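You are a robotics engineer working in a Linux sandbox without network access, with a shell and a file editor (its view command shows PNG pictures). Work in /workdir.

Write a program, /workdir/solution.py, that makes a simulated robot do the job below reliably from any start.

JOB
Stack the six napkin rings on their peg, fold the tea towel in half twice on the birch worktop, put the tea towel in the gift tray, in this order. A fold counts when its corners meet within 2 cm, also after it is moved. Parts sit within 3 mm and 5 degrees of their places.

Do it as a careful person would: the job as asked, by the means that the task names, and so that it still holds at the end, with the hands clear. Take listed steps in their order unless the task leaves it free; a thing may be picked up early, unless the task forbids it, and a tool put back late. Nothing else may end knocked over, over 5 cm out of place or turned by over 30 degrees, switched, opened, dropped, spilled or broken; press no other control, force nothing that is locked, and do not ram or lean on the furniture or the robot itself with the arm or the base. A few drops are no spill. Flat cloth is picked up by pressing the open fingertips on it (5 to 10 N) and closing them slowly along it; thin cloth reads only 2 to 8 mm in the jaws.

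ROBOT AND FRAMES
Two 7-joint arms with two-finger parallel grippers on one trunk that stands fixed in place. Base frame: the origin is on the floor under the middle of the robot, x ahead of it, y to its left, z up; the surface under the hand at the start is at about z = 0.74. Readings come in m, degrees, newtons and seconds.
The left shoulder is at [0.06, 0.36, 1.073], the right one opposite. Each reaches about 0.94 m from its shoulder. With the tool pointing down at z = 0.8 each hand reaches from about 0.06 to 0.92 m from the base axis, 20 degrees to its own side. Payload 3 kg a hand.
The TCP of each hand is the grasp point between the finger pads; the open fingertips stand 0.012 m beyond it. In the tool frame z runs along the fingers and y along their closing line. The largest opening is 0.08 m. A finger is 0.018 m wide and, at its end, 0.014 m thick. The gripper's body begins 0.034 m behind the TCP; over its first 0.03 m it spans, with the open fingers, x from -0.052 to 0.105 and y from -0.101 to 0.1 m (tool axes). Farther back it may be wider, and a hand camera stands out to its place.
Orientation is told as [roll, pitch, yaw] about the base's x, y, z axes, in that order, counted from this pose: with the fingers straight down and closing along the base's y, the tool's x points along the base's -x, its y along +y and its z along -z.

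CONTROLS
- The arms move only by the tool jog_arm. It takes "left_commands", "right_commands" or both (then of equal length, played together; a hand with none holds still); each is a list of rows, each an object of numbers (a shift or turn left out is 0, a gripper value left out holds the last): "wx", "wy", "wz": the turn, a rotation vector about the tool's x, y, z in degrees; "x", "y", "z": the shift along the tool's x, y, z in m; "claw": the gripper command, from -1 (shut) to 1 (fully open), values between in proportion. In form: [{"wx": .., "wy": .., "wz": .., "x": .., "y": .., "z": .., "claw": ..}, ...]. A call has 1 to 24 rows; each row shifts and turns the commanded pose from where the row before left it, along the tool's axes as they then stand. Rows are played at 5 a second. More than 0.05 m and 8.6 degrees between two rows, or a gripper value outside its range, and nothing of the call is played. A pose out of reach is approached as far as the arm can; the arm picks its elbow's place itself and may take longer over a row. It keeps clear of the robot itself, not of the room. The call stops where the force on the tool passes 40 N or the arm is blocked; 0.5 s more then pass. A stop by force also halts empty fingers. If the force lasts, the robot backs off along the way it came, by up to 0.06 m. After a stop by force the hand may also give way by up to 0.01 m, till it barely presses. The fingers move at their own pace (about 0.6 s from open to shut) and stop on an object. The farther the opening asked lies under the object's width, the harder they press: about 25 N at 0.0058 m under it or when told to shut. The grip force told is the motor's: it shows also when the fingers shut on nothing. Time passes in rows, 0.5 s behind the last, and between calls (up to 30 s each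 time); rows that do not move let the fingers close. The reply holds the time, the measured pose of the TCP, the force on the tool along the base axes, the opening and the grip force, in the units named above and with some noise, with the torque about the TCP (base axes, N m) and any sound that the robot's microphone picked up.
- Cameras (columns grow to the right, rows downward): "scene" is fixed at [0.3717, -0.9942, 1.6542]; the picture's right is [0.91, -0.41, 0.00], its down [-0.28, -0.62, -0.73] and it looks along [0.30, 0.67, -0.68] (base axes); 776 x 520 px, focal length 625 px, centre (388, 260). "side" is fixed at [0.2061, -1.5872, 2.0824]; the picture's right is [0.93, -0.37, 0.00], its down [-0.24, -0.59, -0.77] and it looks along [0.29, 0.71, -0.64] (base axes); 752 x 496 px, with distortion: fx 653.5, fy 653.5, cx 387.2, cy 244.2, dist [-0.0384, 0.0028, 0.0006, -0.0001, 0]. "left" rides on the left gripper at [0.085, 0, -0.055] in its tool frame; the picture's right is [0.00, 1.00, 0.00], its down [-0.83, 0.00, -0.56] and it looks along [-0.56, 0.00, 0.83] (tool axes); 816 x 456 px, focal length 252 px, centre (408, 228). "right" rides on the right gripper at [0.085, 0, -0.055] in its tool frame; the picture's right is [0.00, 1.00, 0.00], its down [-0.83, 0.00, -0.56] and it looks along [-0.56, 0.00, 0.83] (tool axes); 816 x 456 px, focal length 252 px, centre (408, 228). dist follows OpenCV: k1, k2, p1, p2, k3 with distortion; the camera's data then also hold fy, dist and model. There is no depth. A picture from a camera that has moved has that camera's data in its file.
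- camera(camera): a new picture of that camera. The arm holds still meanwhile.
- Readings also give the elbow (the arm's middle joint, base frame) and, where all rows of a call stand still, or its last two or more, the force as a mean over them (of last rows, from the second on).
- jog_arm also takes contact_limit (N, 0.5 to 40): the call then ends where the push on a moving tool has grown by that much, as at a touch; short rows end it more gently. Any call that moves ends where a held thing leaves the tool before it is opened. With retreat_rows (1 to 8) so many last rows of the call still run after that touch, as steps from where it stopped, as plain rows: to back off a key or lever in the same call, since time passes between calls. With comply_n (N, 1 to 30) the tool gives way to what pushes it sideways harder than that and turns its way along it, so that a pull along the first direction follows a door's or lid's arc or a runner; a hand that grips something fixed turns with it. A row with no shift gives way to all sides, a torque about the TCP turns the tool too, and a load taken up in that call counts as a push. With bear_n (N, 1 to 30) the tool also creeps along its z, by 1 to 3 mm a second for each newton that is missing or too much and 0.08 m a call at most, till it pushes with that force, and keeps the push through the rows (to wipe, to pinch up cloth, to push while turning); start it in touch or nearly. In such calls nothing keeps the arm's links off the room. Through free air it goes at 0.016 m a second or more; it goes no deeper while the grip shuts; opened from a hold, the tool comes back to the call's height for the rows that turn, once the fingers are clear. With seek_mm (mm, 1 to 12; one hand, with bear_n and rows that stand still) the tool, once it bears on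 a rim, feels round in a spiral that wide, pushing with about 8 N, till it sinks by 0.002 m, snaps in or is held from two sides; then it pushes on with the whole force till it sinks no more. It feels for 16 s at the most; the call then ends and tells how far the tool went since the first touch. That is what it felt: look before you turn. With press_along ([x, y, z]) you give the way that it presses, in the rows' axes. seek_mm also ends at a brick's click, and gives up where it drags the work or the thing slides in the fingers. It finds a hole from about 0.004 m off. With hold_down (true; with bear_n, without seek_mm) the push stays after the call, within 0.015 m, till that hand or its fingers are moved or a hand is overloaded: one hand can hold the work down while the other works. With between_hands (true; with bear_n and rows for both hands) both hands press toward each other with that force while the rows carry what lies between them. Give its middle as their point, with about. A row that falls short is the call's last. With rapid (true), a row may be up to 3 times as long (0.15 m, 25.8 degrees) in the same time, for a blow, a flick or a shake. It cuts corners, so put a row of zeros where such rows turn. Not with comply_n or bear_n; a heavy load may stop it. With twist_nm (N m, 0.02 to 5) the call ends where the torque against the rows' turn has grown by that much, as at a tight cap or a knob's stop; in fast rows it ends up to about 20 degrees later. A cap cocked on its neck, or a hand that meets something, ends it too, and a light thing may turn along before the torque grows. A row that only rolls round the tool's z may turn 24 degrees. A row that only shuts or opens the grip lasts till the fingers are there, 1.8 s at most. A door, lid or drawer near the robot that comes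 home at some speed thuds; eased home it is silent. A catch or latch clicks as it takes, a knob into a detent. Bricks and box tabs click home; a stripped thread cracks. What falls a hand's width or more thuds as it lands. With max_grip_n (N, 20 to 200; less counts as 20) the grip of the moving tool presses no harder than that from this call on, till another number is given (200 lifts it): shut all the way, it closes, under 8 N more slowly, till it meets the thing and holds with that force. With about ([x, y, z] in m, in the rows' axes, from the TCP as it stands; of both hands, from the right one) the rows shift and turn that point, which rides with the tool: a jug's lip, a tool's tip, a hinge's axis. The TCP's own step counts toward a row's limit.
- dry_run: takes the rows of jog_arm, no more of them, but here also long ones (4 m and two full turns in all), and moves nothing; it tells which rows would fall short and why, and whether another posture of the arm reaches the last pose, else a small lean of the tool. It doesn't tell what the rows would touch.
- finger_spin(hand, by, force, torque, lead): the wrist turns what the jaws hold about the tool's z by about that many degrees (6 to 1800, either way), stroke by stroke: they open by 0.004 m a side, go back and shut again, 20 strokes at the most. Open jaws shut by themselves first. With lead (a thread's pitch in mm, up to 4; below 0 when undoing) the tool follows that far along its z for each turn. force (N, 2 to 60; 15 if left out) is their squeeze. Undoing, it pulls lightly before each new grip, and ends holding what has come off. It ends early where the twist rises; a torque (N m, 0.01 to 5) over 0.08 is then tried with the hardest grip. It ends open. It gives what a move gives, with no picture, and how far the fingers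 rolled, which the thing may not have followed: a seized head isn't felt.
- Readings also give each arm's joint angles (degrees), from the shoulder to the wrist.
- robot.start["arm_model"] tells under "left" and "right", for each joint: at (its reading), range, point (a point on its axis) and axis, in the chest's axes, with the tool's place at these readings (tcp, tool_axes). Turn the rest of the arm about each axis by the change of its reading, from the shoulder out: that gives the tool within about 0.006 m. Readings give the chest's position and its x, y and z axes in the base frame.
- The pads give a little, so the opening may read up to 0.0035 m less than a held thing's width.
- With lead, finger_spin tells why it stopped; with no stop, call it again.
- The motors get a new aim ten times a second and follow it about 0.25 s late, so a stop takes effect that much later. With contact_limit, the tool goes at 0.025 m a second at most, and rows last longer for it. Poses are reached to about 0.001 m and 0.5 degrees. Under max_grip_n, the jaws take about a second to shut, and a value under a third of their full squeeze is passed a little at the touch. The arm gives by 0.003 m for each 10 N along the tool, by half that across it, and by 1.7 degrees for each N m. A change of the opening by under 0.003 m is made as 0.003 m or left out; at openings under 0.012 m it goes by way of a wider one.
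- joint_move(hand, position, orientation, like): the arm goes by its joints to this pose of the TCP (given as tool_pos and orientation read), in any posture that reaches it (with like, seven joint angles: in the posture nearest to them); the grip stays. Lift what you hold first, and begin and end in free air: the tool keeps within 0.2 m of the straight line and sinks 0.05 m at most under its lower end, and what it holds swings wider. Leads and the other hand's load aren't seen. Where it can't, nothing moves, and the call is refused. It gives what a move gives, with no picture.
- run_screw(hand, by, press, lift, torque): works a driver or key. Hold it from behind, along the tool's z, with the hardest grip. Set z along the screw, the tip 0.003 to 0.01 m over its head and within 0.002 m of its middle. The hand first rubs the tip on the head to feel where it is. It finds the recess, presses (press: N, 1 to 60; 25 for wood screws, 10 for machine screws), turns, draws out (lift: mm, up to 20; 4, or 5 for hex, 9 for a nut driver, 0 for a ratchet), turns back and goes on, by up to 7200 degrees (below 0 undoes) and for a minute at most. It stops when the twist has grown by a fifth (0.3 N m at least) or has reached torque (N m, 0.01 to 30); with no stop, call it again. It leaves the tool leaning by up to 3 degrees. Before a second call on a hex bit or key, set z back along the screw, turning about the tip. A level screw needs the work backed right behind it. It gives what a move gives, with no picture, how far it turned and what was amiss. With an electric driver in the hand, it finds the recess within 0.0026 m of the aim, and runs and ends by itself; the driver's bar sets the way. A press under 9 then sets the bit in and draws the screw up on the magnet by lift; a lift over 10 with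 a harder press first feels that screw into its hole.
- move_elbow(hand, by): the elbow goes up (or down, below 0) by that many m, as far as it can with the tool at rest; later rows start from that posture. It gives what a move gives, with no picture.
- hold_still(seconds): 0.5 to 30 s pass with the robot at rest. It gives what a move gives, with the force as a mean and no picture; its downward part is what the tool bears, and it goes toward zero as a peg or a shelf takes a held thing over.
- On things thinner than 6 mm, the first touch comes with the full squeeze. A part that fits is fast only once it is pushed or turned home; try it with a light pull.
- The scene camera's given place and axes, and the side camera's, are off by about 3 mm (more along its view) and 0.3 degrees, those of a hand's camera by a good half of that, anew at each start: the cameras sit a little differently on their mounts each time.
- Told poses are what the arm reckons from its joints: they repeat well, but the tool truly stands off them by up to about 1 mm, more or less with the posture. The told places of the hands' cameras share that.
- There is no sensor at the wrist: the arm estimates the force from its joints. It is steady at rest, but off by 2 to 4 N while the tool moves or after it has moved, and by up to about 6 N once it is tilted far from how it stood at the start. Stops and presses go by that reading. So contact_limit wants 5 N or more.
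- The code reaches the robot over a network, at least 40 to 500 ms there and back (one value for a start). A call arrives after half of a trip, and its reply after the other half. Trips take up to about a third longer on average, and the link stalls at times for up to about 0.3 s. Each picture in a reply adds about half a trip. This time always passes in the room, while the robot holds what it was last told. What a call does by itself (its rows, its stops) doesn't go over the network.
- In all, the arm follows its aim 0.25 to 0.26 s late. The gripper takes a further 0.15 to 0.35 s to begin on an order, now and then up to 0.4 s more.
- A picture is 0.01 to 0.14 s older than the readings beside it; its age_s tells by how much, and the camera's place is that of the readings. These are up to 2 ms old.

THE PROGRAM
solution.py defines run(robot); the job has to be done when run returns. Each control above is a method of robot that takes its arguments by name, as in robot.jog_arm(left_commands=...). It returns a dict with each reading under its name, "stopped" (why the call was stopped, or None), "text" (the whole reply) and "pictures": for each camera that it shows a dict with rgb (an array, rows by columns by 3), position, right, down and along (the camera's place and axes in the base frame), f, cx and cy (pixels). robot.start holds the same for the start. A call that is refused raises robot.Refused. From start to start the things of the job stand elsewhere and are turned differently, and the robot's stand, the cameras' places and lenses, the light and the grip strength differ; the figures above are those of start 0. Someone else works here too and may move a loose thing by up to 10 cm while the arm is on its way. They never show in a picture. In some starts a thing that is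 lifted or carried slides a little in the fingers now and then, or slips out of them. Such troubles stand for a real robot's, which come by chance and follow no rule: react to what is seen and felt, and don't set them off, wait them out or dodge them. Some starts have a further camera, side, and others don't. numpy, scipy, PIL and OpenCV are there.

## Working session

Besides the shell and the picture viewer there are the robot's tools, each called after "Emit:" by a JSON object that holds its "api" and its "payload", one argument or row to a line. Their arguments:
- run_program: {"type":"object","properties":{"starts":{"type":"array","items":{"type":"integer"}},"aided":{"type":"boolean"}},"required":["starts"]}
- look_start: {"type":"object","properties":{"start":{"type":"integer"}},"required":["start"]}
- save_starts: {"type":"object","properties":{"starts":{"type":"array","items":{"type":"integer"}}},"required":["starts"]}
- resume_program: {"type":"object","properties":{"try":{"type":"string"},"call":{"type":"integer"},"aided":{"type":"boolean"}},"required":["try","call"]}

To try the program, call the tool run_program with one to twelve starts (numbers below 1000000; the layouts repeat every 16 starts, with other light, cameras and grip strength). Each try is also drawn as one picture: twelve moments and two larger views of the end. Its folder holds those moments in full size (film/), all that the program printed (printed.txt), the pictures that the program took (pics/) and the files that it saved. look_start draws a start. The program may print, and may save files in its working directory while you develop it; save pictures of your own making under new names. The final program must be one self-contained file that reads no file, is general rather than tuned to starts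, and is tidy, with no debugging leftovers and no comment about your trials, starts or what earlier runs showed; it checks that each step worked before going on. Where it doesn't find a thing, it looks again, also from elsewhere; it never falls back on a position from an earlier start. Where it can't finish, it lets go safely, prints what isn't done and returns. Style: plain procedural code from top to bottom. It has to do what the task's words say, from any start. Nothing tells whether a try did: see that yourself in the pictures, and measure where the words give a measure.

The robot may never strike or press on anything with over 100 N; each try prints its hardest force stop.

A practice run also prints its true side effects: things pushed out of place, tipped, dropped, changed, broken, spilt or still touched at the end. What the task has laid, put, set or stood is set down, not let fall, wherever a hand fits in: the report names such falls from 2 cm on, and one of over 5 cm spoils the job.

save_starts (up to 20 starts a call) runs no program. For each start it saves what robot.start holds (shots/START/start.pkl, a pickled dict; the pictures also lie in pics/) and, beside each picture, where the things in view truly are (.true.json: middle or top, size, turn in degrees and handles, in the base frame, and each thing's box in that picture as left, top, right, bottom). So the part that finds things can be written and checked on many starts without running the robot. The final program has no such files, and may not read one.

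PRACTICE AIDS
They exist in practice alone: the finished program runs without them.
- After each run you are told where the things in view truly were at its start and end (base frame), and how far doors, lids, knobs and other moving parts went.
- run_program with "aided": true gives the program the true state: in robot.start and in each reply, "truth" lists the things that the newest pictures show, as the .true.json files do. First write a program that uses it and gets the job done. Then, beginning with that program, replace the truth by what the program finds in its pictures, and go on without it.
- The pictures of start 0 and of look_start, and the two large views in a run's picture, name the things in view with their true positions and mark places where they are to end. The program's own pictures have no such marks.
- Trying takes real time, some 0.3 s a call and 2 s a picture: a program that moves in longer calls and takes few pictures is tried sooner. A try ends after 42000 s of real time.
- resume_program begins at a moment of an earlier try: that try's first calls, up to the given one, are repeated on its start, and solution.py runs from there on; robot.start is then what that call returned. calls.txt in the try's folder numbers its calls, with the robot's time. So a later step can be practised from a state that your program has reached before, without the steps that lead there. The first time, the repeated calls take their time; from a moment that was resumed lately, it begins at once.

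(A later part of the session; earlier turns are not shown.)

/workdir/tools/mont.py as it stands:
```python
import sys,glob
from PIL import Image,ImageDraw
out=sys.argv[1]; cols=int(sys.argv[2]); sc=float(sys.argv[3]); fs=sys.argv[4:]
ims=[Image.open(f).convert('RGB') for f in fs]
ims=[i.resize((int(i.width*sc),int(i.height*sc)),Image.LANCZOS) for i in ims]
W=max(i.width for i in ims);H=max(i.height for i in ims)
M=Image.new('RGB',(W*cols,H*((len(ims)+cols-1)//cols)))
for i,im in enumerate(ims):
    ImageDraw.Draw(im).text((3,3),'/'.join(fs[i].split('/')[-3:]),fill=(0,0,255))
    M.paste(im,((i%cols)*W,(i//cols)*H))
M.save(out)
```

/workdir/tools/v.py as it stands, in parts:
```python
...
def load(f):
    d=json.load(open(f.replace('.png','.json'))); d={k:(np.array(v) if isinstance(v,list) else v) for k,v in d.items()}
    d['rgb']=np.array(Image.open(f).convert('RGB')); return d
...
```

View /workdir/view/a.png

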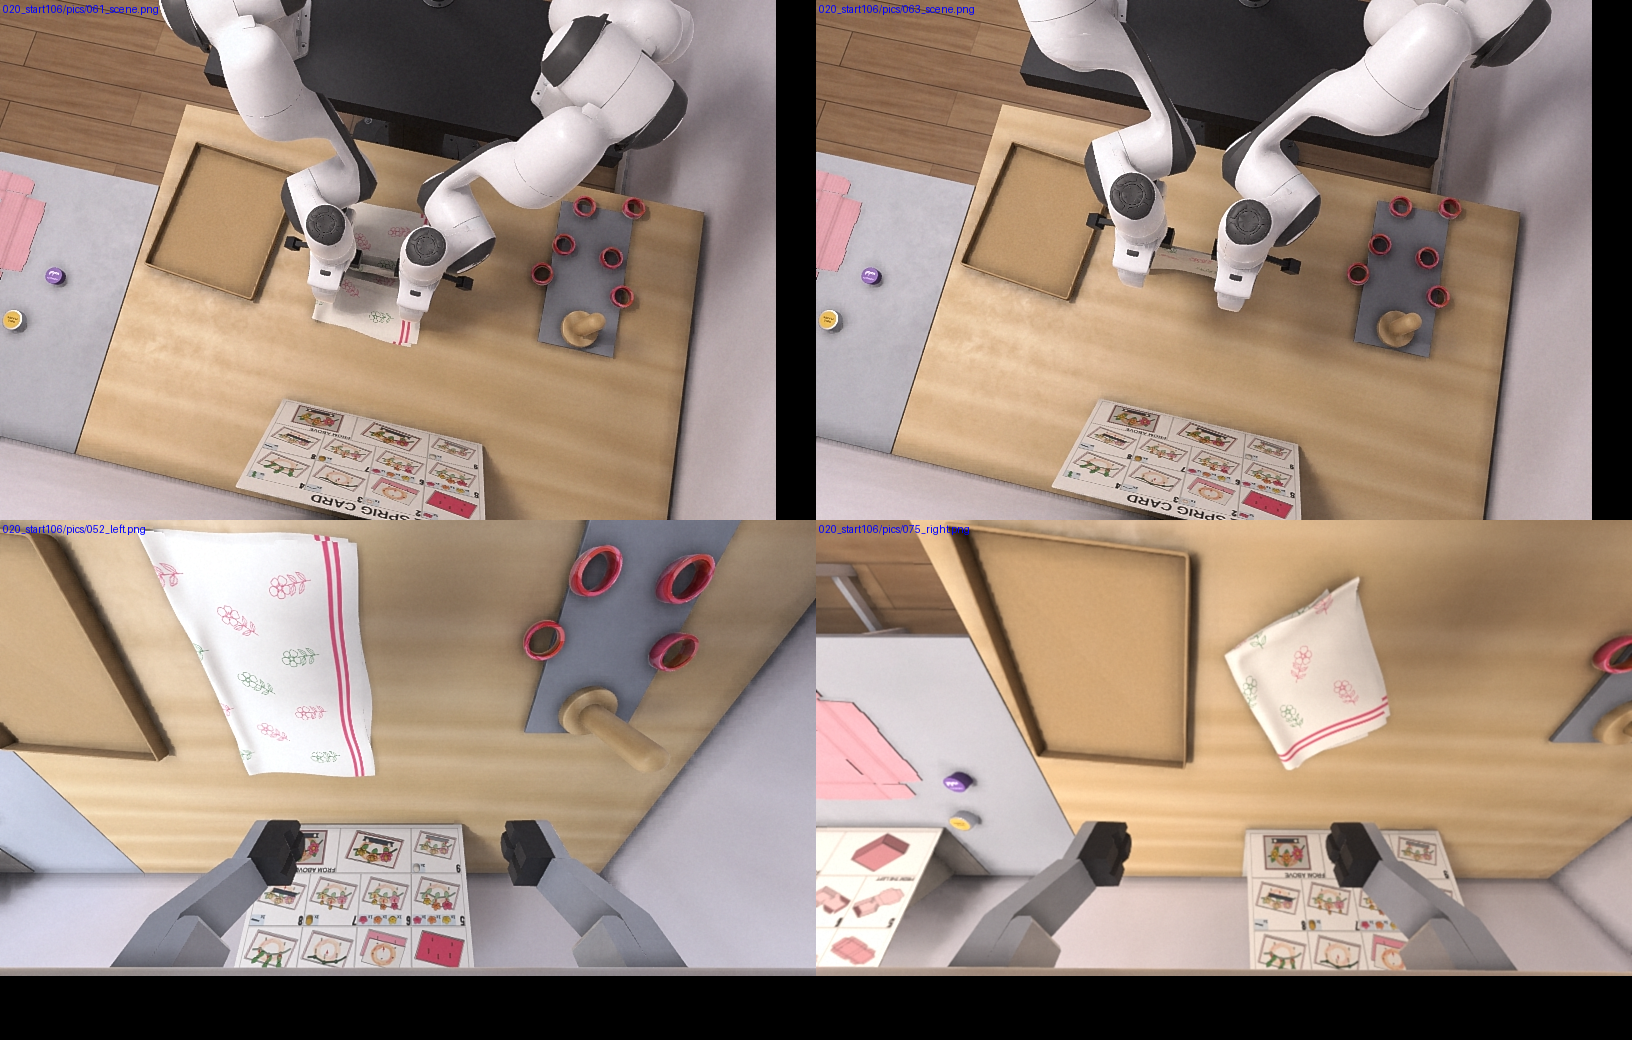

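```bash
cd /workdir; for i in 2 3 4 5 6 7; do echo "=== e$i"; cat exp/e$i.py; done; for r in 003 004 005 006 007 008; do echo "== $r"; grep TOWEL runs/${r}_start10/printed.txt | cut -c1-200; done
```

```text
=== e2
def run(robot):
    note(robot.start)
    C=towel(); print(C)
    o=np.argsort(C[:,1]); Rr=C[o[:2]]; m=Rr.mean(0)
    g=m[:2]+[-0.02,0.04]
    go(robot,'right',[g[0],g[1],0.9],ori(0,0,0)); snap(robot,'right')
    pinch(robot,'right',g,ori(0,0,0)); snap(robot,'right'); tw(robot,'pinched')
    go(robot,'right',[g[0],g[1],0.765],step=0.005); show('lift','right'); snap(robot,'right')
    go(robot,'right',[g[0]-0.1,g[1]-0.08,0.765],step=0.012); show('drag','right'); snap(robot,'right'); tw(robot,'dragged')
    go(robot,'right',[g[0]-0.1,g[1]-0.08,0.756],step=0.005)
    jog(robot,'right',[dict(claw=float(c)) for c in np.linspace(-1,cl(0.05),6)[1:]]+[{}]*2); snap(robot,'right')
    go(robot,'right',[g[0]-0.1,g[1]-0.08,0.95]); snap(robot,'right'); tw(robot,'released')
=== e3
def run(robot):
    note(robot.start)
    C=order(towel()); print(C)
    m=C.mean(0)[:2]; u=(C[2]+C[3]-C[0]-C[1])[:2]; yaw=np.degrees(np.arctan2(u[1],u[0]))-90
    g=m+rz(yaw)@[0,-0.17]
    go(robot,'right',[g[0],g[1],0.9],ori(0,0,yaw+90)); go(robot,'right',[g[0],g[1],0.76]); 
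    jog(robot,'right',[{}]*4,bear_n=5); show('bear','right')
    z=pose('right')[0][2]
    tgt=np.array([0.57,0.10]); g1=tgt+[0,-0.17]
    go(robot,'right',[g[0],g[1]-0.03,z],step=0.008,bear_n=5); show('drag','right'); tw(robot,'drag')
    go(robot,'right',[g1[0],g1[1],z],ori(0,0,90),step=0.008,ang=1,bear_n=5); show('drag','right'); tw(robot,'drag')
    go(robot,'right',[g1[0],g1[1],0.9]); C=order(tw(robot,'up'))
    u=(C[2]+C[3]-C[0]-C[1])[:2]; yaw=np.degrees(np.arctan2(u[1],u[0]))-90; Q=rz(yaw)
    w=0.04
    gl=C[2][:2]+Q@[-0.012,-0.025]; gr=C[1][:2]+Q@[-0.012,0.025]
    Rl=ori(0,0,yaw+90);Rr=ori(0,0,yaw+90)
    go(robot,'left',[*gl,0.95],Rl,claw=cl(w)); go(robot,'right',[*gr,0.9],Rr,claw=cl(w))
    go2(robot,[*gl,0.76],Rl,[*gr,0.76],Rr)
    both(robot,[{}]*5,bear_n=7); show('bear','left'); show('bear','right'); snap(robot,'right')
    both(robot,[dict(claw=float(c)) for c in np.linspace(cl(w),-1,11)[1:]]+[{}]*2,bear_n=7); show('p','left'); show('p','right')
    snap(robot,'right'); C=order(tw(robot,'pinched'))
    tl=C[3][:2]+Q@[0.01,-0.025]; tr=C[0][:2]+Q@[0.01,0.025]
    def arc(a,b,t): 
        return [*(a+(b-a)*(1-np.cos(t))/2), 0.757+0.008*t/np.pi+0.12*np.sin(t)]
    T=np.linspace(0,np.pi,33)[1:]
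    path2(robot,[(arc(gl,tl,t),None) for t in T[:16]],[(arc(gr,tr,t),None) for t in T[:16]]); show('mid','left'); show('mid','right'); tw(robot,'mid'); snap(robot,'right')
    path2(robot,[(arc(gl,tl,t),None) for t in T[16:]],[(arc(gr,tr,t),None) for t in T[16:]]); tw(robot,'end'); snap(robot,'right')
    both(robot,[dict(claw=float(c)) for c in np.linspace(-1,cl(0.04),6)[1:]]+[{}]*2); snap(robot,'right')
    go2(robot,[*tl,0.95],None,[*tr,0.95],None); tw(robot,'released'); snap(robot,'right')
=== e4
def run(robot):
    note(robot.start)
    C=order(towel()); m,yaw,Q=frame(C)
    g=m+Q@[0,-0.20]
    go(robot,'right',[g[0],g[1],0.9],ori(0,0,yaw+90)); go(robot,'right',[g[0],g[1],0.76]); 
    jog(robot,'right',[{}]*4,bear_n=5); show('bear','right')
    z=pose('right')[0][2]
    g=g+Q@[0,-0.09]
    go(robot,'right',[g[0],g[1],z],step=0.01,bear_n=5); show('drag','right')
    go(robot,'right',[g[0],g[1],0.9]); C=order(tw(robot,'up')); m,yaw,Q=frame(C)
    gl=m+Q@[-0.14,0.16]; gr=m+Q@[-0.14,-0.16]
    go(robot,'left',[*gl,0.95],ori(0,0,yaw)); go(robot,'right',[*gr,0.95],ori(0,0,yaw))
    go2(robot,[*gl,0.76],None,[*gr,0.76],None)
    both(robot,[{}]*5,bear_n=5); show('bear','left'); show('bear','right')
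    m=np.array([0.54,m[1]])
    go2(robot,[*(m+[-0.14,0.16]),z],ori(),[*(m+[-0.14,-0.16]),z],ori(),step=0.01,bear_n=5); show('d','left'); show('d','right')
    go2(robot,[*(m+[0,0.2]),0.95],None,[*(m+[0,-0.2]),0.95],None)
    tw(robot,'ready');snap(robot,'left');snap(robot,'right')
=== e5
def run(robot):
    note(robot.start)
    C=order(tw(robot,'s')); m,yaw,Q=frame(C)
    w=0.04
    gl=C[2][:2]+Q@[-0.028,-0.025]; gr=C[1][:2]+Q@[-0.014,0.025]
    Rl=ori(0,0,yaw+90);Rr=ori(0,0,yaw+90)
    go(robot,'left',[*gl,0.95],Rl,claw=cl(w)); go(robot,'right',[*gr,0.9],Rr,claw=cl(w))
    go2(robot,[*gl,0.757],Rl,[*gr,0.757],Rr)
    both(robot,[{}]*6,bear_n=7); show('bear','left'); show('bear','right'); snap(robot,'left'); snap(robot,'right')
    both(robot,[dict(claw=float(c)) for c in np.linspace(cl(w),-1,11)[1:]]+[{}]*2,bear_n=7); show('p','left'); show('p','right')
    snap(robot,'left'); snap(robot,'right'); C=order(tw(robot,'pinched'))
    tl=C[3][:2]+Q@[0.015,-0.025]; tr=C[0][:2]+Q@[0.015,0.025]
    def arc(a,b,t): 
        return [*(a+(b-a)*(1-np.cos(t))/2), 0.757+0.008*t/np.pi+0.12*np.sin(t)]
    T=np.linspace(0,np.pi,33)[1:]
    path2(robot,[(arc(gl,tl,t),None) for t in T[:16]],[(arc(gr,tr,t),None) for t in T[:16]]); show('mid','left'); show('mid','right'); tw(robot,'mid')
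    path2(robot,[(arc(gl,tl,t),None) for t in T[16:]],[(arc(gr,tr,t),None) for t in T[16:]]); tw(robot,'end'); snap(robot,'left'); snap(robot,'right')
    both(robot,[dict(claw=float(c)) for c in np.linspace(-1,cl(0.04),6)[1:]]+[{}]*2); snap(robot,'left'); snap(robot,'right')
    go2(robot,[*tl,0.9],None,[*tr,0.9],None); tw(robot,'released'); snap(robot,'left'); snap(robot,'right')
=== e6
def line(P,step):
    out=[]
    for a,b in zip(P[:-1],P[1:]):
        a=np.array(a,float);b=np.array(b,float);n=max(1,int(np.ceil(np.linalg.norm(b-a)/step)))
        out+=[a+(b-a)*(k+1)/n for k in range(n)]
    return out
def run(robot):
    note(robot.start)
    C=order(tw(robot,'s')); m,yaw,Q=frame(C)
    w=0.04
    gl=(C[2]+C[3])[:2]/2+Q@[0,-0.03]; gr=(C[0]+C[1])[:2]/2+Q@[0,0.03]
    Rl=ori(0,0,yaw+90);Rr=ori(0,0,yaw+90)
    go(robot,'left',[*gl,0.95],Rl,claw=cl(w)); go(robot,'right',[*gr,0.9],Rr,claw=cl(w))
    go2(robot,[*gl,0.757],Rl,[*gr,0.757],Rr)
    both(robot,[{}]*6,bear_n=7); show('bear','left'); show('bear','right')
    both(robot,[dict(claw=float(c)) for c in np.linspace(cl(w),-1,11)[1:]]+[{}]*2,bear_n=7); show('p','left'); show('p','right')
    snap(robot,'right'); tw(robot,'pinched')
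    def mv(P,step):
        p=line(P,step)
        path2(robot,[([*(gl+Q@[a,0]),z],None) for a,z in p],[([*(gr+Q@[a,0]),z],None) for a,z in p])
    mv([(0,0.754),(0,0.93),(0.13,0.93)],0.015); tw(robot,'hang'); snap(robot,'right')
    mv([(0.13,0.93),(0.08,0.90),(-0.12,0.765)],0.01); tw(robot,'laid'); snap(robot,'right')
    both(robot,[dict(claw=float(c)) for c in np.linspace(-1,cl(0.02),4)[1:]]+[{}]*2); snap(robot,'right')
    mv([(-0.12,0.765),(-0.15,0.765),(-0.15,0.9)],0.02)
    tw(robot,'released'); snap(robot,'left'); snap(robot,'right')
=== e7
def run(robot):
    note(robot.start)
    C=tw(robot,'s')
    g=C.mean(0)[:2]+[-0.082,0]
    go(robot,'left',[0.45,0.42,1.05],ori(0,0,0))
    pinch(robot,'right',g,ori(0,0,0),w=0.05); snap(robot,'right'); tw(robot,'pinched')
    def mv(P,step):
        p=line(P,step)
        path2(robot,None,[([*(g+[0,a]),z],None) for a,z in p])
    go(robot,'left',[0.25,0.36,1.0],ori(-40,-20,0))
    mv([(0,0.754),(0,0.99),(0.13,0.99)],0.015); show('hang','right'); tw(robot,'hang'); snap(robot,'right'); snap(robot,'left')
    mv([(0.13,0.99),(0.08,0.96),(-0.18,0.77)],0.01); tw(robot,'laid'); snap(robot,'right')
    jog(robot,'right',[dict(claw=float(c)) for c in np.linspace(-1,cl(0.02),4)[1:]]+[{}]*2)
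    mv([(-0.18,0.77),(-0.21,0.77),(-0.21,0.9),(-0.1,0.9)],0.02)
    tw(robot,'released'); snap(robot,'right')
== 003
TOWEL pinched [{'name': 'tea towel', 'centre': [0.664, 0.16, 0.741], 'corners': [[0.49, 0.379, 0.753], [0.525, -0.076, 0.741], [0.838, -0.057, 0.741], [0.818, 0.403, 0.741]], 'top_z': 0.755, 'own_corn
TOWEL dragged [{'name': 'tea towel', 'centre': [0.609, 0.077, 0.742], 'corners': [[0.414, -0.116, 0.741], [0.72, -0.175, 0.741], [0.822, 0.274, 0.741], [0.491, 0.337, 0.741]], 'top_z': 0.765, 'own_cor
TOWEL released [{'name': 'tea towel', 'centre': [0.609, 0.076, 0.741], 'corners': [[0.41, -0.116, 0.741], [0.726, -0.177, 0.741], [0.822, 0.274, 0.741], [0.491, 0.337, 0.741]], 'top_z': 0.755, 'own_co
== 004
TOWEL drag [[0.821, 0.389, 0.741], [0.486, 0.368, 0.741], [0.511, -0.091, 0.741], [0.846, -0.07, 0.749]] top 0.749 open 1.0 d [336, 336, 460, 460, 571, 567] {}
TOWEL drag [[0.814, 0.286, 0.741], [0.485, 0.345, 0.741], [0.403, -0.109, 0.741], [0.734, -0.139, 0.741]] top 0.762 open 0.99 d [334, 332, 432, 461, 570, 544] {}
TOWEL up [[0.814, 0.286, 0.741], [0.485, 0.345, 0.741], [0.403, -0.109, 0.741], [0.737, -0.14, 0.741]] top 0.761 open 1.0 d [334, 335, 433, 461, 570, 547] {}
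TOWEL pinched [[0.814, 0.286, 0.741], [0.485, 0.345, 0.741], [0.405, -0.109, 0.741], [0.738, -0.138, 0.741]] top 0.76 open 1.0 d [334, 334, 431, 461, 569, 545] {}
TOWEL mid [[0.814, 0.286, 0.741], [0.485, 0.345, 0.741], [0.405, -0.109, 0.741], [0.74, -0.139, 0.741]] top 0.759 open 1.0 d [334, 336, 431, 461, 569, 547] {}
TOWEL end [[0.814, 0.286, 0.741], [0.485, 0.345, 0.741], [0.405, -0.109, 0.741], [0.74, -0.139, 0.741]] top 0.759 open 1.0 d [334, 336, 431, 461, 569, 547] {}
TOWEL released [[0.814, 0.286, 0.741], [0.485, 0.345, 0.741], [0.405, -0.109, 0.741], [0.74, -0.139, 0.741]] top 0.759 open 1.0 d [334, 336, 431, 461, 569, 547] {}
== 005
TOWEL up [[0.825, 0.33, 0.741], [0.489, 0.308, 0.741], [0.517, -0.151, 0.741], [0.85, -0.123, 0.754]] top 0.754 open 1.0 d [337, 334, 454, 460, 571, 562] {}
TOWEL ready [[0.71, 0.322, 0.741], [0.373, 0.318, 0.741], [0.376, -0.141, 0.741], [0.713, -0.139, 0.741]] top 0.743 open 1.0 d [337, 337, 461, 459, 571, 570] {}
== 006
TOWEL s [[0.71, 0.322, 0.741], [0.373, 0.318, 0.741], [0.376, -0.141, 0.741], [0.713, -0.139, 0.741]] top 0.743 open 1.0 d [337, 337, 461, 459, 571, 570] {}
TOWEL pinched [[0.697, 0.321, 0.741], [0.393, 0.318, 0.741], [0.396, -0.143, 0.741], [0.7, -0.133, 0.742]] top 0.755 open 0.97 d [304, 304, 454, 461, 553, 546] {}
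TOWEL mid [[0.554, 0.317, 0.854], [0.392, 0.318, 0.741], [0.397, -0.143, 0.741], [0.555, -0.137, 0.866]] top 0.878 open 0.57 d [198, 202, 454, 461, 499, 499] {}
TOWEL end [[0.421, 0.314, 0.744], [0.393, 0.318, 0.741], [0.397, -0.143, 0.741], [0.411, -0.138, 0.753]] top 0.767 open 0.46 d [28, 19, 452, 461, 458, 457] {}
TOWEL released [[0.415, 0.314, 0.747], [0.392, 0.318, 0.741], [0.397, -0.143, 0.741], [0.425, -0.137, 0.745]] top 0.769 open 0.46 d [24, 29, 451, 461, 457, 456] {}
== 007
TOWEL s [[0.71, 0.322, 0.741], [0.373, 0.318, 0.741], [0.376, -0.141, 0.741], [0.713, -0.139, 0.741]] top 0.743 open 1.0 d [337, 337, 461, 459, 571, 570] {}
TOWEL pinched [[0.692, 0.323, 0.741], [0.392, 0.318, 0.741], [0.396, -0.143, 0.741], [0.695, -0.139, 0.741]] top 0.76 open 0.92 d [300, 299, 462, 461, 552, 548] {}
TOWEL hang [[0.668, 0.324, 0.764], [0.662, 0.319, 0.76], [0.659, -0.139, 0.763], [0.67, -0.134, 0.757]] top 0.929 open 0.07 d [9, 13, 458, 458, 463, 453] {}
TOWEL laid [[0.572, 0.322, 0.743], [0.569, 0.317, 0.741], [0.569, -0.144, 0.741], [0.58, -0.138, 0.743]] top 0.767 open 0.49 d [6, 13, 460, 461, 466, 455] {}
TOWEL released [[0.572, 0.322, 0.743], [0.569, 0.317, 0.741], [0.568, -0.144, 0.741], [0.58, -0.138, 0.743]] top 0.755 open 0.53 d [6, 14, 460, 461, 466, 455] {}
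== 008
TOWEL s [[0.572, 0.322, 0.743], [0.569, 0.317, 0.741], [0.568, -0.144, 0.741], [0.58, -0.138, 0.743]] top 0.755 open 0.53 d [6, 14, 460, 461, 466, 455] {}
TOWEL pinched [[0.573, 0.3, 0.743], [0.569, 0.3, 0.741], [0.567, -0.121, 0.741], [0.579, -0.115, 0.743]] top 0.779 open 0.47 d [4, 14, 415, 421, 421, 415] {}
TOWEL hang [[0.572, 0.19, 0.77], [0.552, 0.191, 0.752], [0.529, 0.201, 0.748], [0.538, 0.191, 0.755]] top 0.988 open 0.06 d [27, 15, 37, 25, 50, 14] {}
TOWEL laid [[0.592, 0.106, 0.742], [0.571, 0.12, 0.742], [0.535, 0.117, 0.745], [0.526, 0.069, 0.741]] top 0.78 open 0.26 d [25, 49, 76, 36, 58, 68] {}
TOWEL released [[0.592, 0.106, 0.741], [0.571, 0.12, 0.742], [0.535, 0.117, 0.745], [0.526, 0.069, 0.741]] top 0.767 open 0.28 d [25, 49, 76, 36, 58, 68] {}
```

```bash
cd /workdir; for i in 8 9 10 11 12 13; do echo "=== e$i"; cat exp/e$i.py | cut -c1-220; done; for r in 009 010 011 012 013; do echo "== $r"; grep TOWEL runs/${r}_start10/printed.txt | cut -c1-200; done
```

```text
=== e8
def run(robot):
    note(robot.start)
    C=order(tw(robot,'s')); m,yaw,Q=frame(C)
    half=0.168-0.025; a=yaw-90
    l,r=pair(np.array([*m,0.9]),half,a)
    go(robot,'right',[0.42,-0.15,0.92],ori(0,0,0)); go(robot,'left',l,ori(0,0,yaw))
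    pinch2(robot,m,half,a,90,90); snap(robot,'left'); snap(robot,'right'); tw(robot,'pinched')
    x,y=m
    carry(robot,[(x,y,0.754,a),(x,y,0.99,a),(x,0.21,0.99,-90)],half,90,90,step=0.02); tw(robot,'hang')
    carry(robot,[(x,0.21,0.99,-90),(x,0.16,0.965,-90),(x,-0.09,0.767,-90)],half,90,90); show('l','left');show('l','right')
    both(robot,[dict(claw=cl(0.02)),{}])
    carry(robot,[(x,-0.09,0.767,-90),(x,-0.12,0.767,-90),(x,-0.1,0.9,-90)],half,90,90,step=0.02)
    C=tw(robot,'released'); snap(robot,'left'); snap(robot,'right')
    go(robot,'right',[x,-0.2,0.92],ori(0,0,90)); go(robot,'left',[x,0.2,0.92],ori(0,0,-90))
    tw(robot,'r'); snap(robot,'left'); snap(robot,'right')
=== e9
def run(robot):
    note(robot.start)
    C=tw(robot,'s'); c=C.mean(0)
    m=np.array([c[0],c[1]-0.113]); half=0.088; a=0
    pinch2(robot,m,half,a,-90,90,w=0.045); snap(robot,'left'); snap(robot,'right'); tw(robot,'pinched')
    x,y=m
    carry(robot,[(x,y,0.754,a),(x,y,0.935,a)],half,-90,90,step=0.02); tw(robot,'hang')
    carry(robot,[(x,y,0.935,a),(0.50,0.12,0.935,80)],half,-90,90,step=0.015); tw(robot,'hang'); show('l','left');show('l','right'); print(S['r']['text'])
    carry(robot,[(0.50,0.12,0.935,80),(0.507,0.08,0.905,80),(0.535,-0.11,0.77,80)],half,-90,90); show('l','left');show('l','right')
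    tw(robot,'laid')
    both(robot,[dict(claw=cl(0.02)),{}])
    carry(robot,[(0.535,-0.11,0.77,80),(0.54,-0.14,0.77,80),(0.54,-0.1,0.9,80)],half,-90,90,step=0.02)
    C=tw(robot,'released')
    go(robot,'left',[0.4,0.25,0.95],ori(0,0,0)); go(robot,'right',[0.58,-0.06,0.92],ori(0,0,0))
    tw(robot,'r'); snap(robot,'left'); snap(robot,'right')
=== e10
def run(robot):
    note(robot.start)
    C=tw(robot,'s'); c=C.mean(0)
    half=0.088; a=0
    for dx,w,f in ((0,0.07,7),(-0.095,0.045,15),(0.095,0.06,12)):
        m=np.array([c[0]+dx,c[1]-0.113]); print('TEST',dx,w,f)
        pinch2(robot,m,half,a,-90,90,w=w,f=f); snap(robot,'left'); snap(robot,'right'); tw(robot,'pinched')
        both(robot,[dict(claw=float(cl(c))) for c in np.arange(0.012,w,0.008)]+[dict(claw=cl(w))],bear_n=f)
        l,r=pair(np.array([*m,0.8]),half,a); go2(robot,l,None,r,None); tw(robot,'undone')
=== e11
def run(robot):
    note(robot.start)
    C=tw(robot,'s'); c=C.mean(0)
    m=np.array([c[0],c[1]-0.113]); half=0.09; a=0
    pinch2(robot,m,half,a,-90,90,w=0.08); tw(robot,'pinched')
    x,y=m
    A=-60; d=rz(A)@[1,0]; e=np.array([0.56,-0.06])
    def at(s,z): return (*(e-s*d),z,A)
    carry(robot,[(x,y,0.754,a),(x,y,0.92,a)],half,-90,90,step=0.015); tw(robot,'hang')
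    carry(robot,[(x,y,0.92,a),at(0.21,0.92)],half,-90,90,step=0.012); tw(robot,'hang'); show('l','left');show('l','right')
    carry(robot,[at(0.21,0.92),at(0.17,0.885),at(0,0.772)],half,-90,90); show('l','left');show('l','right')
    tw(robot,'laid'); snap(robot,'left'); snap(robot,'right')
    both(robot,[dict(claw=cl(0.03)),{}])
    carry(robot,[at(0,0.772),at(-0.04,0.772),at(-0.04,0.9)],half,-90,90,step=0.015)
    C=tw(robot,'released')
    go(robot,'left',[0.55,0.25,0.95],ori(0,0,-90)); go(robot,'right',[0.6,-0.04,0.92],ori(0,0,0))
    tw(robot,'r'); snap(robot,'left'); snap(robot,'right')
=== e12
def run(robot):
    note(robot.start)
    tw(robot,'s')
    go(robot,'left',[0.4,0.3,1.0],ori(0,0,-45))
    A=-60; d=rz(A)@[1,0]; g=np.array([0.572,-0.091])-0.026*d; w=0.06; h='right'
    go(robot,h,[*g,0.85],ori(0,0,A+90),claw=cl(w)); go(robot,h,[*g,0.762]); snap(robot,h)
    jog(robot,h,[{}]*6,bear_n=7); show('bear',h)
    jog(robot,h,[dict(claw=float(cl(c))) for c in np.arange(w-0.006,0.015,-0.006)]+[dict(claw=-1),{}],bear_n=7); show('p',h); snap(robot,h); tw(robot,'pinched')
    B=-96; dt=rz(B)@[1,0]; T=np.array([0.5,-0.344])
    def mv(P,step):
        p=line([[q[0],q[1],q[2],q[3]/300] for q in P],step)
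        path2(robot,None,[(q[:3],ori(0,0,q[3]*300+90)) for q in p])
    P=[(*g,0.756,A),(*g,0.83,A),(*(T-0.12*dt),0.83,B),(*(T-0.03*dt),0.83,B),(*(T+0.075*dt),0.775,B)]
    mv(P[:2],0.01); tw(robot,'lift'); snap(robot,h)
    mv(P[1:3],0.01); tw(robot,'wall'); snap(robot,h)
    mv(P[2:],0.01); tw(robot,'in'); snap(robot,h)
    jog(robot,h,[dict(claw=cl(0.03)),{}]); 
    go(robot,h,[*(T+0.085*dt),0.785],step=0.005); go(robot,h,[*(T+0.085*dt),0.86],step=0.02); go(robot,h,[*(T+[0.06,0]),0.92]); tw(robot,'done'); snap(robot,h)
=== e13
def run(robot):
    note(robot.start)
    go(robot,'left',[0.42,0.33,1.0],ori()); snap(robot,'left')
    p,R=pose('left')
    for x,y in ((.29,.27),(.29,.39),(.32,.36)):
      for pitch in (-15,0,10,20):
        out=[]
        for z in (.94,.85,.77):
            q=np.array([x,y,z])+np.tan(np.radians(pitch))*(z-.77)*np.array([1,0,0])
            r=robot.dry_run(left_commands=rows_to(p,R,q,ori(0,pitch,0),n=1))
            out.append(r['text'][:150])
        print(x,y,pitch,out)
    print({k:v for k,v in r.items()})
    for q,pitch in (([.35,.36,.94],0),([.31,.38,.90],0),([.29,.39,.82],0),([.29,.27,.82],0),([.45,.3,.95],0)):
        r=go(robot,'left',q,ori(0,pitch,0)); show('at','left'); print(r['left_elbow'],r['left_joint angles'])
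        snap(robot,'left')
== 009
TOWEL s [[0.71, 0.322, 0.741], [0.373, 0.318, 0.741], [0.376, -0.141, 0.741], [0.713, -0.139, 0.741]] top 0.743 open 1.0 d [337, 337, 461, 459, 571, 570] {}
TOWEL pinched [[0.714, 0.301, 0.741], [0.377, 0.302, 0.741], [0.375, -0.122, 0.741], [0.713, -0.121, 0.741]] top 0.754 open 0.94 d [337, 338, 422, 424, 542, 540] {}
TOWEL hang [[0.716, 0.212, 0.76], [0.38, 0.211, 0.757], [0.377, 0.208, 0.76], [0.709, 0.189, 0.764]] top 0.987 open 0.06 d [336, 333, 24, 5, 339, 330] {}
TOWEL released [[0.713, 0.122, 0.743], [0.376, 0.122, 0.741], [0.373, 0.114, 0.741], [0.71, 0.114, 0.741]] top 0.755 open 0.51 d [337, 337, 9, 9, 340, 334] {}
TOWEL r [[0.713, 0.122, 0.743], [0.376, 0.122, 0.741], [0.373, 0.114, 0.741], [0.71, 0.114, 0.741]] top 0.755 open 0.51 d [337, 337, 9, 9, 340, 334] {}
== 010
TOWEL s [[0.713, 0.122, 0.743], [0.376, 0.122, 0.741], [0.373, 0.114, 0.741], [0.71, 0.114, 0.741]] top 0.755 open 0.51 d [337, 337, 9, 9, 340, 334] {}
TOWEL pinched [[0.693, 0.125, 0.743], [0.392, 0.119, 0.742], [0.379, 0.106, 0.741], [0.705, 0.111, 0.741]] top 0.762 open 0.48 d [301, 326, 19, 18, 315, 313] {}
TOWEL hang [[0.538, 0.119, 0.766], [0.526, 0.115, 0.763], [0.438, -0.012, 0.741], [0.63, -0.008, 0.741]] top 0.932 open 0.19 d [13, 192, 159, 156, 167, 163] {}
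TOWEL hang [[0.383, 0.147, 0.771], [0.388, 0.119, 0.767], [0.535, -0.026, 0.741], [0.636, 0.087, 0.741]] top 0.935 open 0.17 d [29, 152, 262, 208, 232, 251] {}
TOWEL laid [[0.433, 0.056, 0.743], [0.445, 0.048, 0.741], [0.539, -0.065, 0.741], [0.67, 0.032, 0.741]] top 0.78 open 0.26 d [15, 163, 238, 147, 161, 226] {}
TOWEL released [[0.433, 0.053, 0.743], [0.446, 0.046, 0.741], [0.539, -0.066, 0.741], [0.67, 0.031, 0.741]] top 0.777 open 0.29 d [15, 163, 238, 146, 159, 225] {}
TOWEL r [[0.433, 0.054, 0.743], [0.446, 0.046, 0.741], [0.539, -0.066, 0.741], [0.67, 0.031, 0.741]] top 0.778 open 0.29 d [15, 163, 238, 146, 160, 225] {}
== 011
TOWEL s [[0.713, 0.122, 0.743], [0.376, 0.122, 0.741], [0.373, 0.114, 0.741], [0.71, 0.114, 0.741]] top 0.755 open 0.51 d [337, 337, 9, 9, 340, 334] {}
TOWEL pinched [[0.681, 0.124, 0.743], [0.405, 0.119, 0.741], [0.4, 0.111, 0.741], [0.684, 0.114, 0.741]] top 0.769 open 0.43 d [276, 284, 11, 9, 281, 279] {}
TOWEL undone [[0.704, 0.126, 0.743], [0.375, 0.119, 0.741], [0.37, 0.11, 0.741], [0.706, 0.117, 0.741]] top 0.756 open 0.51 d [329, 336, 9, 10, 334, 331] {}
TOWEL pinched [[0.702, 0.129, 0.743], [0.379, 0.118, 0.741], [0.374, 0.11, 0.741], [0.701, 0.12, 0.741]] top 0.756 open 0.5 d [323, 327, 9, 9, 329, 322] {}
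TOWEL undone [[0.693, 0.125, 0.743], [0.378, 0.112, 0.742], [0.365, 0.102, 0.741], [0.697, 0.113, 0.741]] top 0.768 open 0.49 d [315, 332, 13, 16, 329, 319] {}
TOWEL pinched [[0.668, 0.12, 0.742], [0.398, 0.118, 0.742], [0.387, 0.109, 0.741], [0.675, 0.111, 0.741]] top 0.768 open 0.44 d [270, 288, 11, 14, 281, 277] {}
TOWEL undone [[0.696, 0.12, 0.742], [0.398, 0.118, 0.742], [0.387, 0.109, 0.741], [0.697, 0.109, 0.741]] top 0.766 open 0.48 d [298, 310, 11, 14, 309, 299] {}
== 012
TOWEL s [[0.713, 0.122, 0.743], [0.376, 0.122, 0.741], [0.373, 0.114, 0.741], [0.71, 0.114, 0.741]] top 0.755 open 0.51 d [337, 337, 9, 9, 340, 334] {}
TOWEL pinched [[0.676, 0.122, 0.743], [0.413, 0.121, 0.741], [0.409, 0.113, 0.741], [0.678, 0.111, 0.741]] top 0.772 open 0.41 d [263, 269, 11, 9, 267, 265] {}
TOWEL hang [[0.546, 0.117, 0.766], [0.531, 0.124, 0.776], [0.532, 0.114, 0.765], [0.538, 0.105, 0.76]] top 0.933 open 0.06 d [19, 12, 16, 15, 14, 26] {}
TOWEL hang [[0.555, 0.175, 0.772], [0.551, 0.192, 0.781], [0.547, 0.185, 0.769], [0.541, 0.176, 0.764]] top 0.937 open 0.06 d [20, 12, 16, 14, 13, 25] {}
TOWEL laid [[0.595, 0.098, 0.741], [0.601, 0.109, 0.743], [0.589, 0.11, 0.742], [0.579, 0.104, 0.741]] top 0.79 open 0.23 d [13, 12, 17, 12, 13, 23] {}
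TOWEL released [[0.595, 0.099, 0.741], [0.602, 0.111, 0.742], [0.589, 0.111, 0.742], [0.578, 0.105, 0.741]] top 0.761 open 0.28 d [14, 13, 18, 13, 13, 25] {}
TOWEL r [[0.595, 0.099, 0.741], [0.602, 0.111, 0.742], [0.589, 0.111, 0.742], [0.578, 0.105, 0.741]] top 0.761 open 0.28 d [14, 13, 18, 13, 13, 25] {}
== 013
TOWEL s [[0.595, 0.099, 0.741], [0.602, 0.111, 0.742], [0.589, 0.111, 0.742], [0.578, 0.105, 0.741]] top 0.761 open 0.28 d [14, 13, 18, 13, 13, 25] {}
TOWEL pinched [[0.606, 0.081, 0.741], [0.616, 0.087, 0.744], [0.6, 0.093, 0.742], [0.589, 0.087, 0.742]] top 0.774 open 0.25 d [12, 13, 18, 17, 13, 27] {}
TOWEL lift [[0.622, 0.052, 0.741], [0.632, 0.055, 0.745], [0.617, 0.061, 0.743], [0.606, 0.056, 0.742]] top 0.843 open 0.2 d [11, 12, 17, 16, 10, 26] {}
TOWEL wall [[0.637, -0.171, 0.741], [0.647, -0.175, 0.745], [0.638, -0.161, 0.743], [0.626, -0.16, 0.742]] top 0.847 open 0.19 d [11, 12, 16, 17, 10, 26] {}
TOWEL in [[0.62, -0.317, 0.745], [0.626, -0.321, 0.749], [0.616, -0.307, 0.748], [0.606, -0.31, 0.747]] top 0.792 open 0.23 d [8, 10, 16, 17, 11, 23] {}
TOWEL done [[0.62, -0.317, 0.745], [0.626, -0.32, 0.749], [0.617, -0.307, 0.748], [0.606, -0.31, 0.747]] top 0.775 open 0.25 d [8, 11, 16, 16, 11, 22] {}
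```

```bash
cd /workdir; python3 - <<'E'
import json,glob
f=sorted(glob.glob('shots/10/pics/*scene.true.json')+glob.glob('shots/10/*scene.true.json'))
print(f)
for t in json.load(open(f[0])) if isinstance(json.load(open(f[0])),list) else json.load(open(f[0])).get('things',[]):
    if t['name'] in('tea towel','gift tray') or 'card' in t['name']: print(t)
E
for s in 110 122 126 138 142 154 158 170 174 186 190; do echo "== $s"; grep -E "^\[1 |pinch across|carry across|end \[" runs/020_start$s/dbg.txt | sed -n '1p;6,12p' | cut -c1-170; done
```

```text
['shots/10/pics/000_scene.true.json']
{'name': 'tea towel', 'centre': [0.664, 0.173, 0.741], 'corners': [[0.484, 0.395, 0.752], [0.512, -0.063, 0.741], [0.845, -0.041, 0.747], [0.82, 0.418, 0.741]], 'top_z': 0.753, 'own_corners': [[0.82, 0.418, 0.741], [0.484, 0.395, 0.752], [0.512, -0.063, 0.741], [0.845, -0.041, 0.747]], 'lies_open': 1.0, 'box': [372, 171, 489, 284]}
{'name': 'gift tray', 'top': [0.5, -0.344, 0.744], 'size': [0.242, 0.292], 'yaw': -96.0}
== 110
[1 t=0] {'off1': 0.002, 'off2': 0.0, 'w1': 0.04, 'w2': 0.07, 'w3': 0.06, 'half1': 0.143, 'half2': 0.09, 'A': -60.0}
== 122
[1 t=0] {'off1': 0.002, 'off2': 0.0, 'w1': 0.04, 'w2': 0.07, 'w3': 0.06, 'half1': 0.143, 'half2': 0.075, 'A': -60.0}
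[51 t=100]    pinch across [135, -137, -148, 148] along [37, 39, 27, 21] z [3, 1, 1, 1] d [272, 296, 21, 16, 283, 286] w [3.1, 3.9]
[53 t=104]    carry across [0, -15, -12, -5] along [33, 34, 25, 13] z [27, 22, 12, 8] d [16, 14, 28, 14, 21, 27] w [3.1, 3.9]
[56 t=114]    carry across [-115, -142, -150, -146] along [33, 34, 25, 11] z [1, 1, 1, 1] d [27, 15, 38, 12, 35, 24] w [3.1, 3.6]
[59 t=117]    carry across [-156, -183, -190, -187] along [33, 35, 25, 11] z [1, 1, 1, 1] d [27, 15, 38, 12, 35, 24] w [30.0, 29.7]
[74 t=157] end [[599, -310, 745], [610, -295, 745], [600, -280, 745], [584, -281, 745]] top 0.781 d [19, 16, 33, 18, 30, 30]
== 126
[1 t=0] {'off1': 0.002, 'off2': 0.0, 'w1': 0.04, 'w2': 0.07, 'w3': 0.06, 'half1': 0.143, 'half2': 0.075, 'A': -60.0}
== 138
[1 t=0] {'off1': 0.002, 'off2': 0.0, 'w1': 0.04, 'w2': 0.06, 'w3': 0.06, 'half1': 0.143, 'half2': 0.09, 'A': -60.0}
[51 t=114]    pinch across [136, -143, -148, 138] along [29, 25, 15, 21] z [3, 1, 1, 1] d [279, 286, 8, 11, 284, 281] w [3.7, 8.8]
[53 t=118]    carry across [23, -10, -7, 3] along [25, 24, 19, 18] z [27, 21, 10, 22] d [34, 16, 22, 12, 35, 14] w [3.7, 6.7]
[56 t=129]    carry across [-112, -139, -149, -124] along [31, 33, 24, 22] z [1, 2, 1, 2] d [27, 25, 15, 14, 38, 18] w [3.7, 6.6]
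[59 t=134]    carry across [-155, -181, -191, -166] along [29, 29, 21, 19] z [1, 2, 1, 2] d [26, 25, 15, 13, 37, 18] w [29.8, 29.6]
[74 t=178] end [[620, -257, 745], [601, -284, 747], [591, -273, 746], [581, -286, 746]] top 0.785 d [33, 16, 49, 15, 33, 20]
== 142
[1 t=0] {'off1': 0.002, 'off2': 0.0, 'w1': 0.04, 'w2': 0.06, 'w3': 0.06, 'half1': 0.143, 'half2': 0.09, 'A': -60.0}
[52 t=98]    pinch across [136, -144, -150, 135] along [30, 24, 12, 23] z [3, 1, 1, 1] d [280, 285, 7, 13, 287, 279] w [3.5, 3.4]
[54 t=102]    carry across [-2, -12, -11, -10] along [25, 15, 2, 16] z [25, 21, 10, 19] d [15, 17, 13, 17, 29, 3] w [3.5, 3.2]
[57 t=113]    carry across [-120, -141, -148, -132] along [27, 21, 6, 15] z [1, 2, 1, 2] d [22, 19, 17, 17, 35, 11] w [3.5, 3.1]
[60 t=117]    carry across [-165, -186, -192, -176] along [27, 20, 3, 15] z [1, 2, 1, 2] d [22, 20, 17, 18, 36, 11] w [29.5, 30.1]
[76 t=157] end [[607, 31, 741], [596, 41, 743], [575, 44, 741], [591, 35, 742]] top 0.77 d [15, 18, 17, 21, 35, 8]
== 154
[1 t=0] {'off1': 0.002, 'off2': 0.0, 'w1': 0.04, 'w2': 0.06, 'w3': 0.06, 'half1': 0.143, 'half2': 0.075, 'A': -60.0}
[51 t=98]    pinch across [144, -144, -150, 144] along [41, 40, 29, 32] z [3, 1, 1, 1] d [288, 294, 9, 13, 294, 288] w [10.1, 10.1]
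[53 t=102]    carry across [27, -13, -72, 35] along [31, 24, -45, -35] z [14, 20, 1, 1] d [41, 107, 68, 93, 126, 78] w [9.7, 3.5]
[56 t=112]    carry across [-135, -127, -161, -107] along [29, 36, -107, -87] z [1, 1, 1, 1] d [10, 57, 120, 146, 138, 125] w [2.7, 3.5]
[59 t=116]    carry across [-176, -169, -202, -148] along [30, 37, -107, -87] z [1, 1, 1, 1] d [10, 57, 120, 148, 139, 126] w [29.6, 30.4]
[74 t=156] end [[628, -292, 745], [627, -312, 745], [550, -193, 762], [548, -207, 761]] top 0.777 d [20, 14, 118, 143, 127, 132]
== 158
[1 t=0] {'off1': 0.002, 'off2': 0.0, 'w1': 0.04, 'w2': 0.06, 'w3': 0.06, 'half1': 0.143, 'half2': 0.075, 'A': -60.0}
[51 t=87]    pinch across [137, -140, -146, 143] along [44, 42, 31, 32] z [3, 1, 1, 1] d [276, 289, 14, 13, 283, 283] w [4.0, 9.7]
[53 t=90]    carry across [12, -13, -17, 6] along [43, 40, 30, 22] z [26, 21, 11, 6] d [26, 25, 29, 15, 36, 30] w [3.8, 3.8]
[56 t=101]    carry across [-119, -141, -151, -146] along [39, 39, 28, 15] z [1, 1, 1, 1] d [22, 14, 36, 15, 34, 24] w [3.8, 3.6]
[59 t=104]    carry across [-160, -182, -192, -187] along [39, 39, 28, 16] z [1, 1, 1, 1] d [22, 13, 36, 15, 34, 24] w [29.8, 29.6]
[75 t=141] end [[681, -441, 745], [678, -425, 745], [668, -413, 745], [656, -418, 745]] top 0.784 d [16, 13, 34, 16, 31, 23]
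== 170
[1 t=0] {'off1': 0.002, 'off2': 0.0, 'w1': 0.04, 'w2': 0.08, 'w3': 0.06, 'half1': 0.143, 'half2': 0.09, 'A': -60.0}
[51 t=85]    pinch across [129, -137, -146, 130] along [25, 22, 10, 17] z [3, 1, 1, 1] d [266, 276, 8, 15, 275, 267] w [6.4, 8.7]
[53 t=88]    carry across [-1, -20, -20, -10] along [26, 18, 8, 11] z [36, 24, 13, 26] d [24, 17, 21, 15, 35, 13] w [4.2, 7.3]
[56 t=98]    carry across [-109, -140, -148, -126] along [25, 20, 9, 6] z [1, 1, 1, 1] d [32, 22, 26, 13, 42, 20] w [4.2, 6.4]
[59 t=101]    carry across [-146, -178, -186, -165] along [24, 18, 8, 5] z [1, 1, 1, 1] d [33, 22, 27, 13, 43, 19] w [30.2, 30.5]
[74 t=134] end [[630, -306, 745], [624, -293, 748], [614, -272, 745], [610, -293, 746]] top 0.774 d [15, 21, 24, 23, 38, 14]
== 174
[1 t=0] {'off1': 0.002, 'off2': 0.0, 'w1': 0.04, 'w2': 0.08, 'w3': 0.06, 'half1': 0.143, 'half2': 0.09, 'A': -60.0}
[52 t=104]    pinch across [135, -130, -137, 135] along [24, 25, 13, 14] z [3, 1, 1, 1] d [265, 272, 10, 13, 272, 266] w [7.2, 7.2]
[54 t=107]    carry across [10, -9, -7, -5] along [14, 22, 10, 5] z [27, 37, 26, 22] d [23, 7, 18, 16, 17, 23] w [6.9, 4.2]
[57 t=118]    carry across [-118, -126, -135, -132] along [12, 23, 8, -5] z [1, 1, 1, 1] d [14, 13, 22, 17, 18, 28] w [5.1, 3.9]
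[60 t=120]    carry across [-160, -167, -176, -173] along [12, 23, 8, -5] z [1, 1, 1, 1] d [13, 13, 22, 17, 17, 28] w [30.0, 30.0]
[76 t=158] end [[673, -425, 745], [683, -428, 745], [669, -417, 746], [654, -421, 746]] top 0.777 d [10, 16, 19, 18, 9, 30]
== 186
[1 t=0] {'off1': 0.002, 'off2': 0.0, 'w1': 0.04, 'w2': 0.05, 'w3': 0.06, 'half1': 0.143, 'half2': 0.075, 'A': -60.0}
[51 t=103]    pinch across [126, -141, -147, 150] along [55, 44, 34, 30] z [1, 1, 1, 1] d [267, 297, 35, 12, 274, 292] w [3.5, 10.1]
[53 t=106]    carry across [-4, -29, -11, -7] along [47, 46, 38, 25] z [30, 26, 12, 6] d [25, 15, 32, 24, 21, 36] w [3.5, 10.1]
[56 t=117]    carry across [-114, -135, -144, -148] along [51, 53, 43, 24] z [1, 1, 1, 1] d [21, 19, 43, 13, 31, 31] w [3.5, 9.9]
[59 t=121]    carry across [-156, -177, -187, -189] along [50, 51, 41, 23] z [1, 1, 1, 1] d [21, 18, 43, 14, 32, 31] w [30.4, 29.9]
[74 t=158] end [[614, -293, 745], [613, -297, 747], [600, -279, 746], [580, -278, 746]] top 0.783 d [5, 20, 37, 22, 20, 38]
== 190
[1 t=0] {'off1': 0.002, 'off2': 0.0, 'w1': 0.04, 'w2': 0.05, 'w3': 0.06, 'half1': 0.143, 'half2': 0.075, 'A': -60.0}
```

```bash
cd /workdir; sed -n 38,50p runs/020_start106/calls.txt | cut -c1-160; ls runs/006_start10/pics runs/011_start10/pics | tr '\n' ' '; python3 - <<'E'
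import glob
from PIL import Image
fs=sorted(glob.glob('runs/006_start10/pics/*left.png')+glob.glob('runs/006_start10/pics/*right.png'))
print(fs)
E
```

```text
38 69.4 s camera
39 70.9 s jog_arm
40 72.8 s jog_arm
41 73.0 s camera
42 74.7 s jog_arm
43 77.8 s jog_arm
44 78.0 s camera
45 78.4 s camera
46 83.7 s jog_arm
47 86.0 s jog_arm
48 87.9 s jog_arm
49 88.1 s camera
50 92.6 s jog_arm
runs/006_start10/pics: 020_right.json 020_right.png 021_scene.json 021_scene.png 027_left.json 027_left.png 028_right.json 028_right.png 031_left.json 031_left.png 032_right.json 032_right.png 033_scene.json 033_scene.png 035_scene.json 035_scene.png 037_scene.json 037_scene.png 038_left.json 038_left.png 039_right.json 039_right.png 042_left.json 042_left.png 043_right.json 043_right.png 045_scene.json 045_scene.png 046_left.json 046_left.png 047_right.json 047_right.png  runs/011_start10/pics: 055_right.json 055_right.png 056_scene.json 056_scene.png 064_left.json 064_left.png 065_right.json 065_right.png 066_scene.json 066_scene.png 070_scene.json 070_scene.png 077_left.json 077_left.png 078_right.json 078_right.png 079_scene.json 079_scene.png 082_scene.json 082_scene.png 090_left.json 090_left.png 091_right.json 091_right.png 092_scene.json 092_scene.png 096_scene.json 096_scene.png ['runs/006_start10/pics/020_right.png', 'runs/006_start10/pics/027_left.png', 'runs/006_start10/pics/028_right.png', 'runs/006_start10/pics/031_left.png', 'runs/006_start10/pics/032_right.png', 'runs/006_start10/pics/038_left.png', 'runs/006_start10/pics/039_right.png', 'runs/006_start10/pics/042_left.png', 'runs/006_start10/pics/043_right.png', 'runs/006_start10/pics/046_left.png', 'runs/006_start10/pics/047_right.png']
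```

```bash
cd /workdir; p=runs/006_start10/pics; q=runs/011_start10/pics; python3 tools/mont.py view/a.png 2 1 $p/031_left.png $p/032_right.png $p/038_left.png $p/043_right.png $q/064_left.png $q/065_right.png
```

```text
(no output)
```

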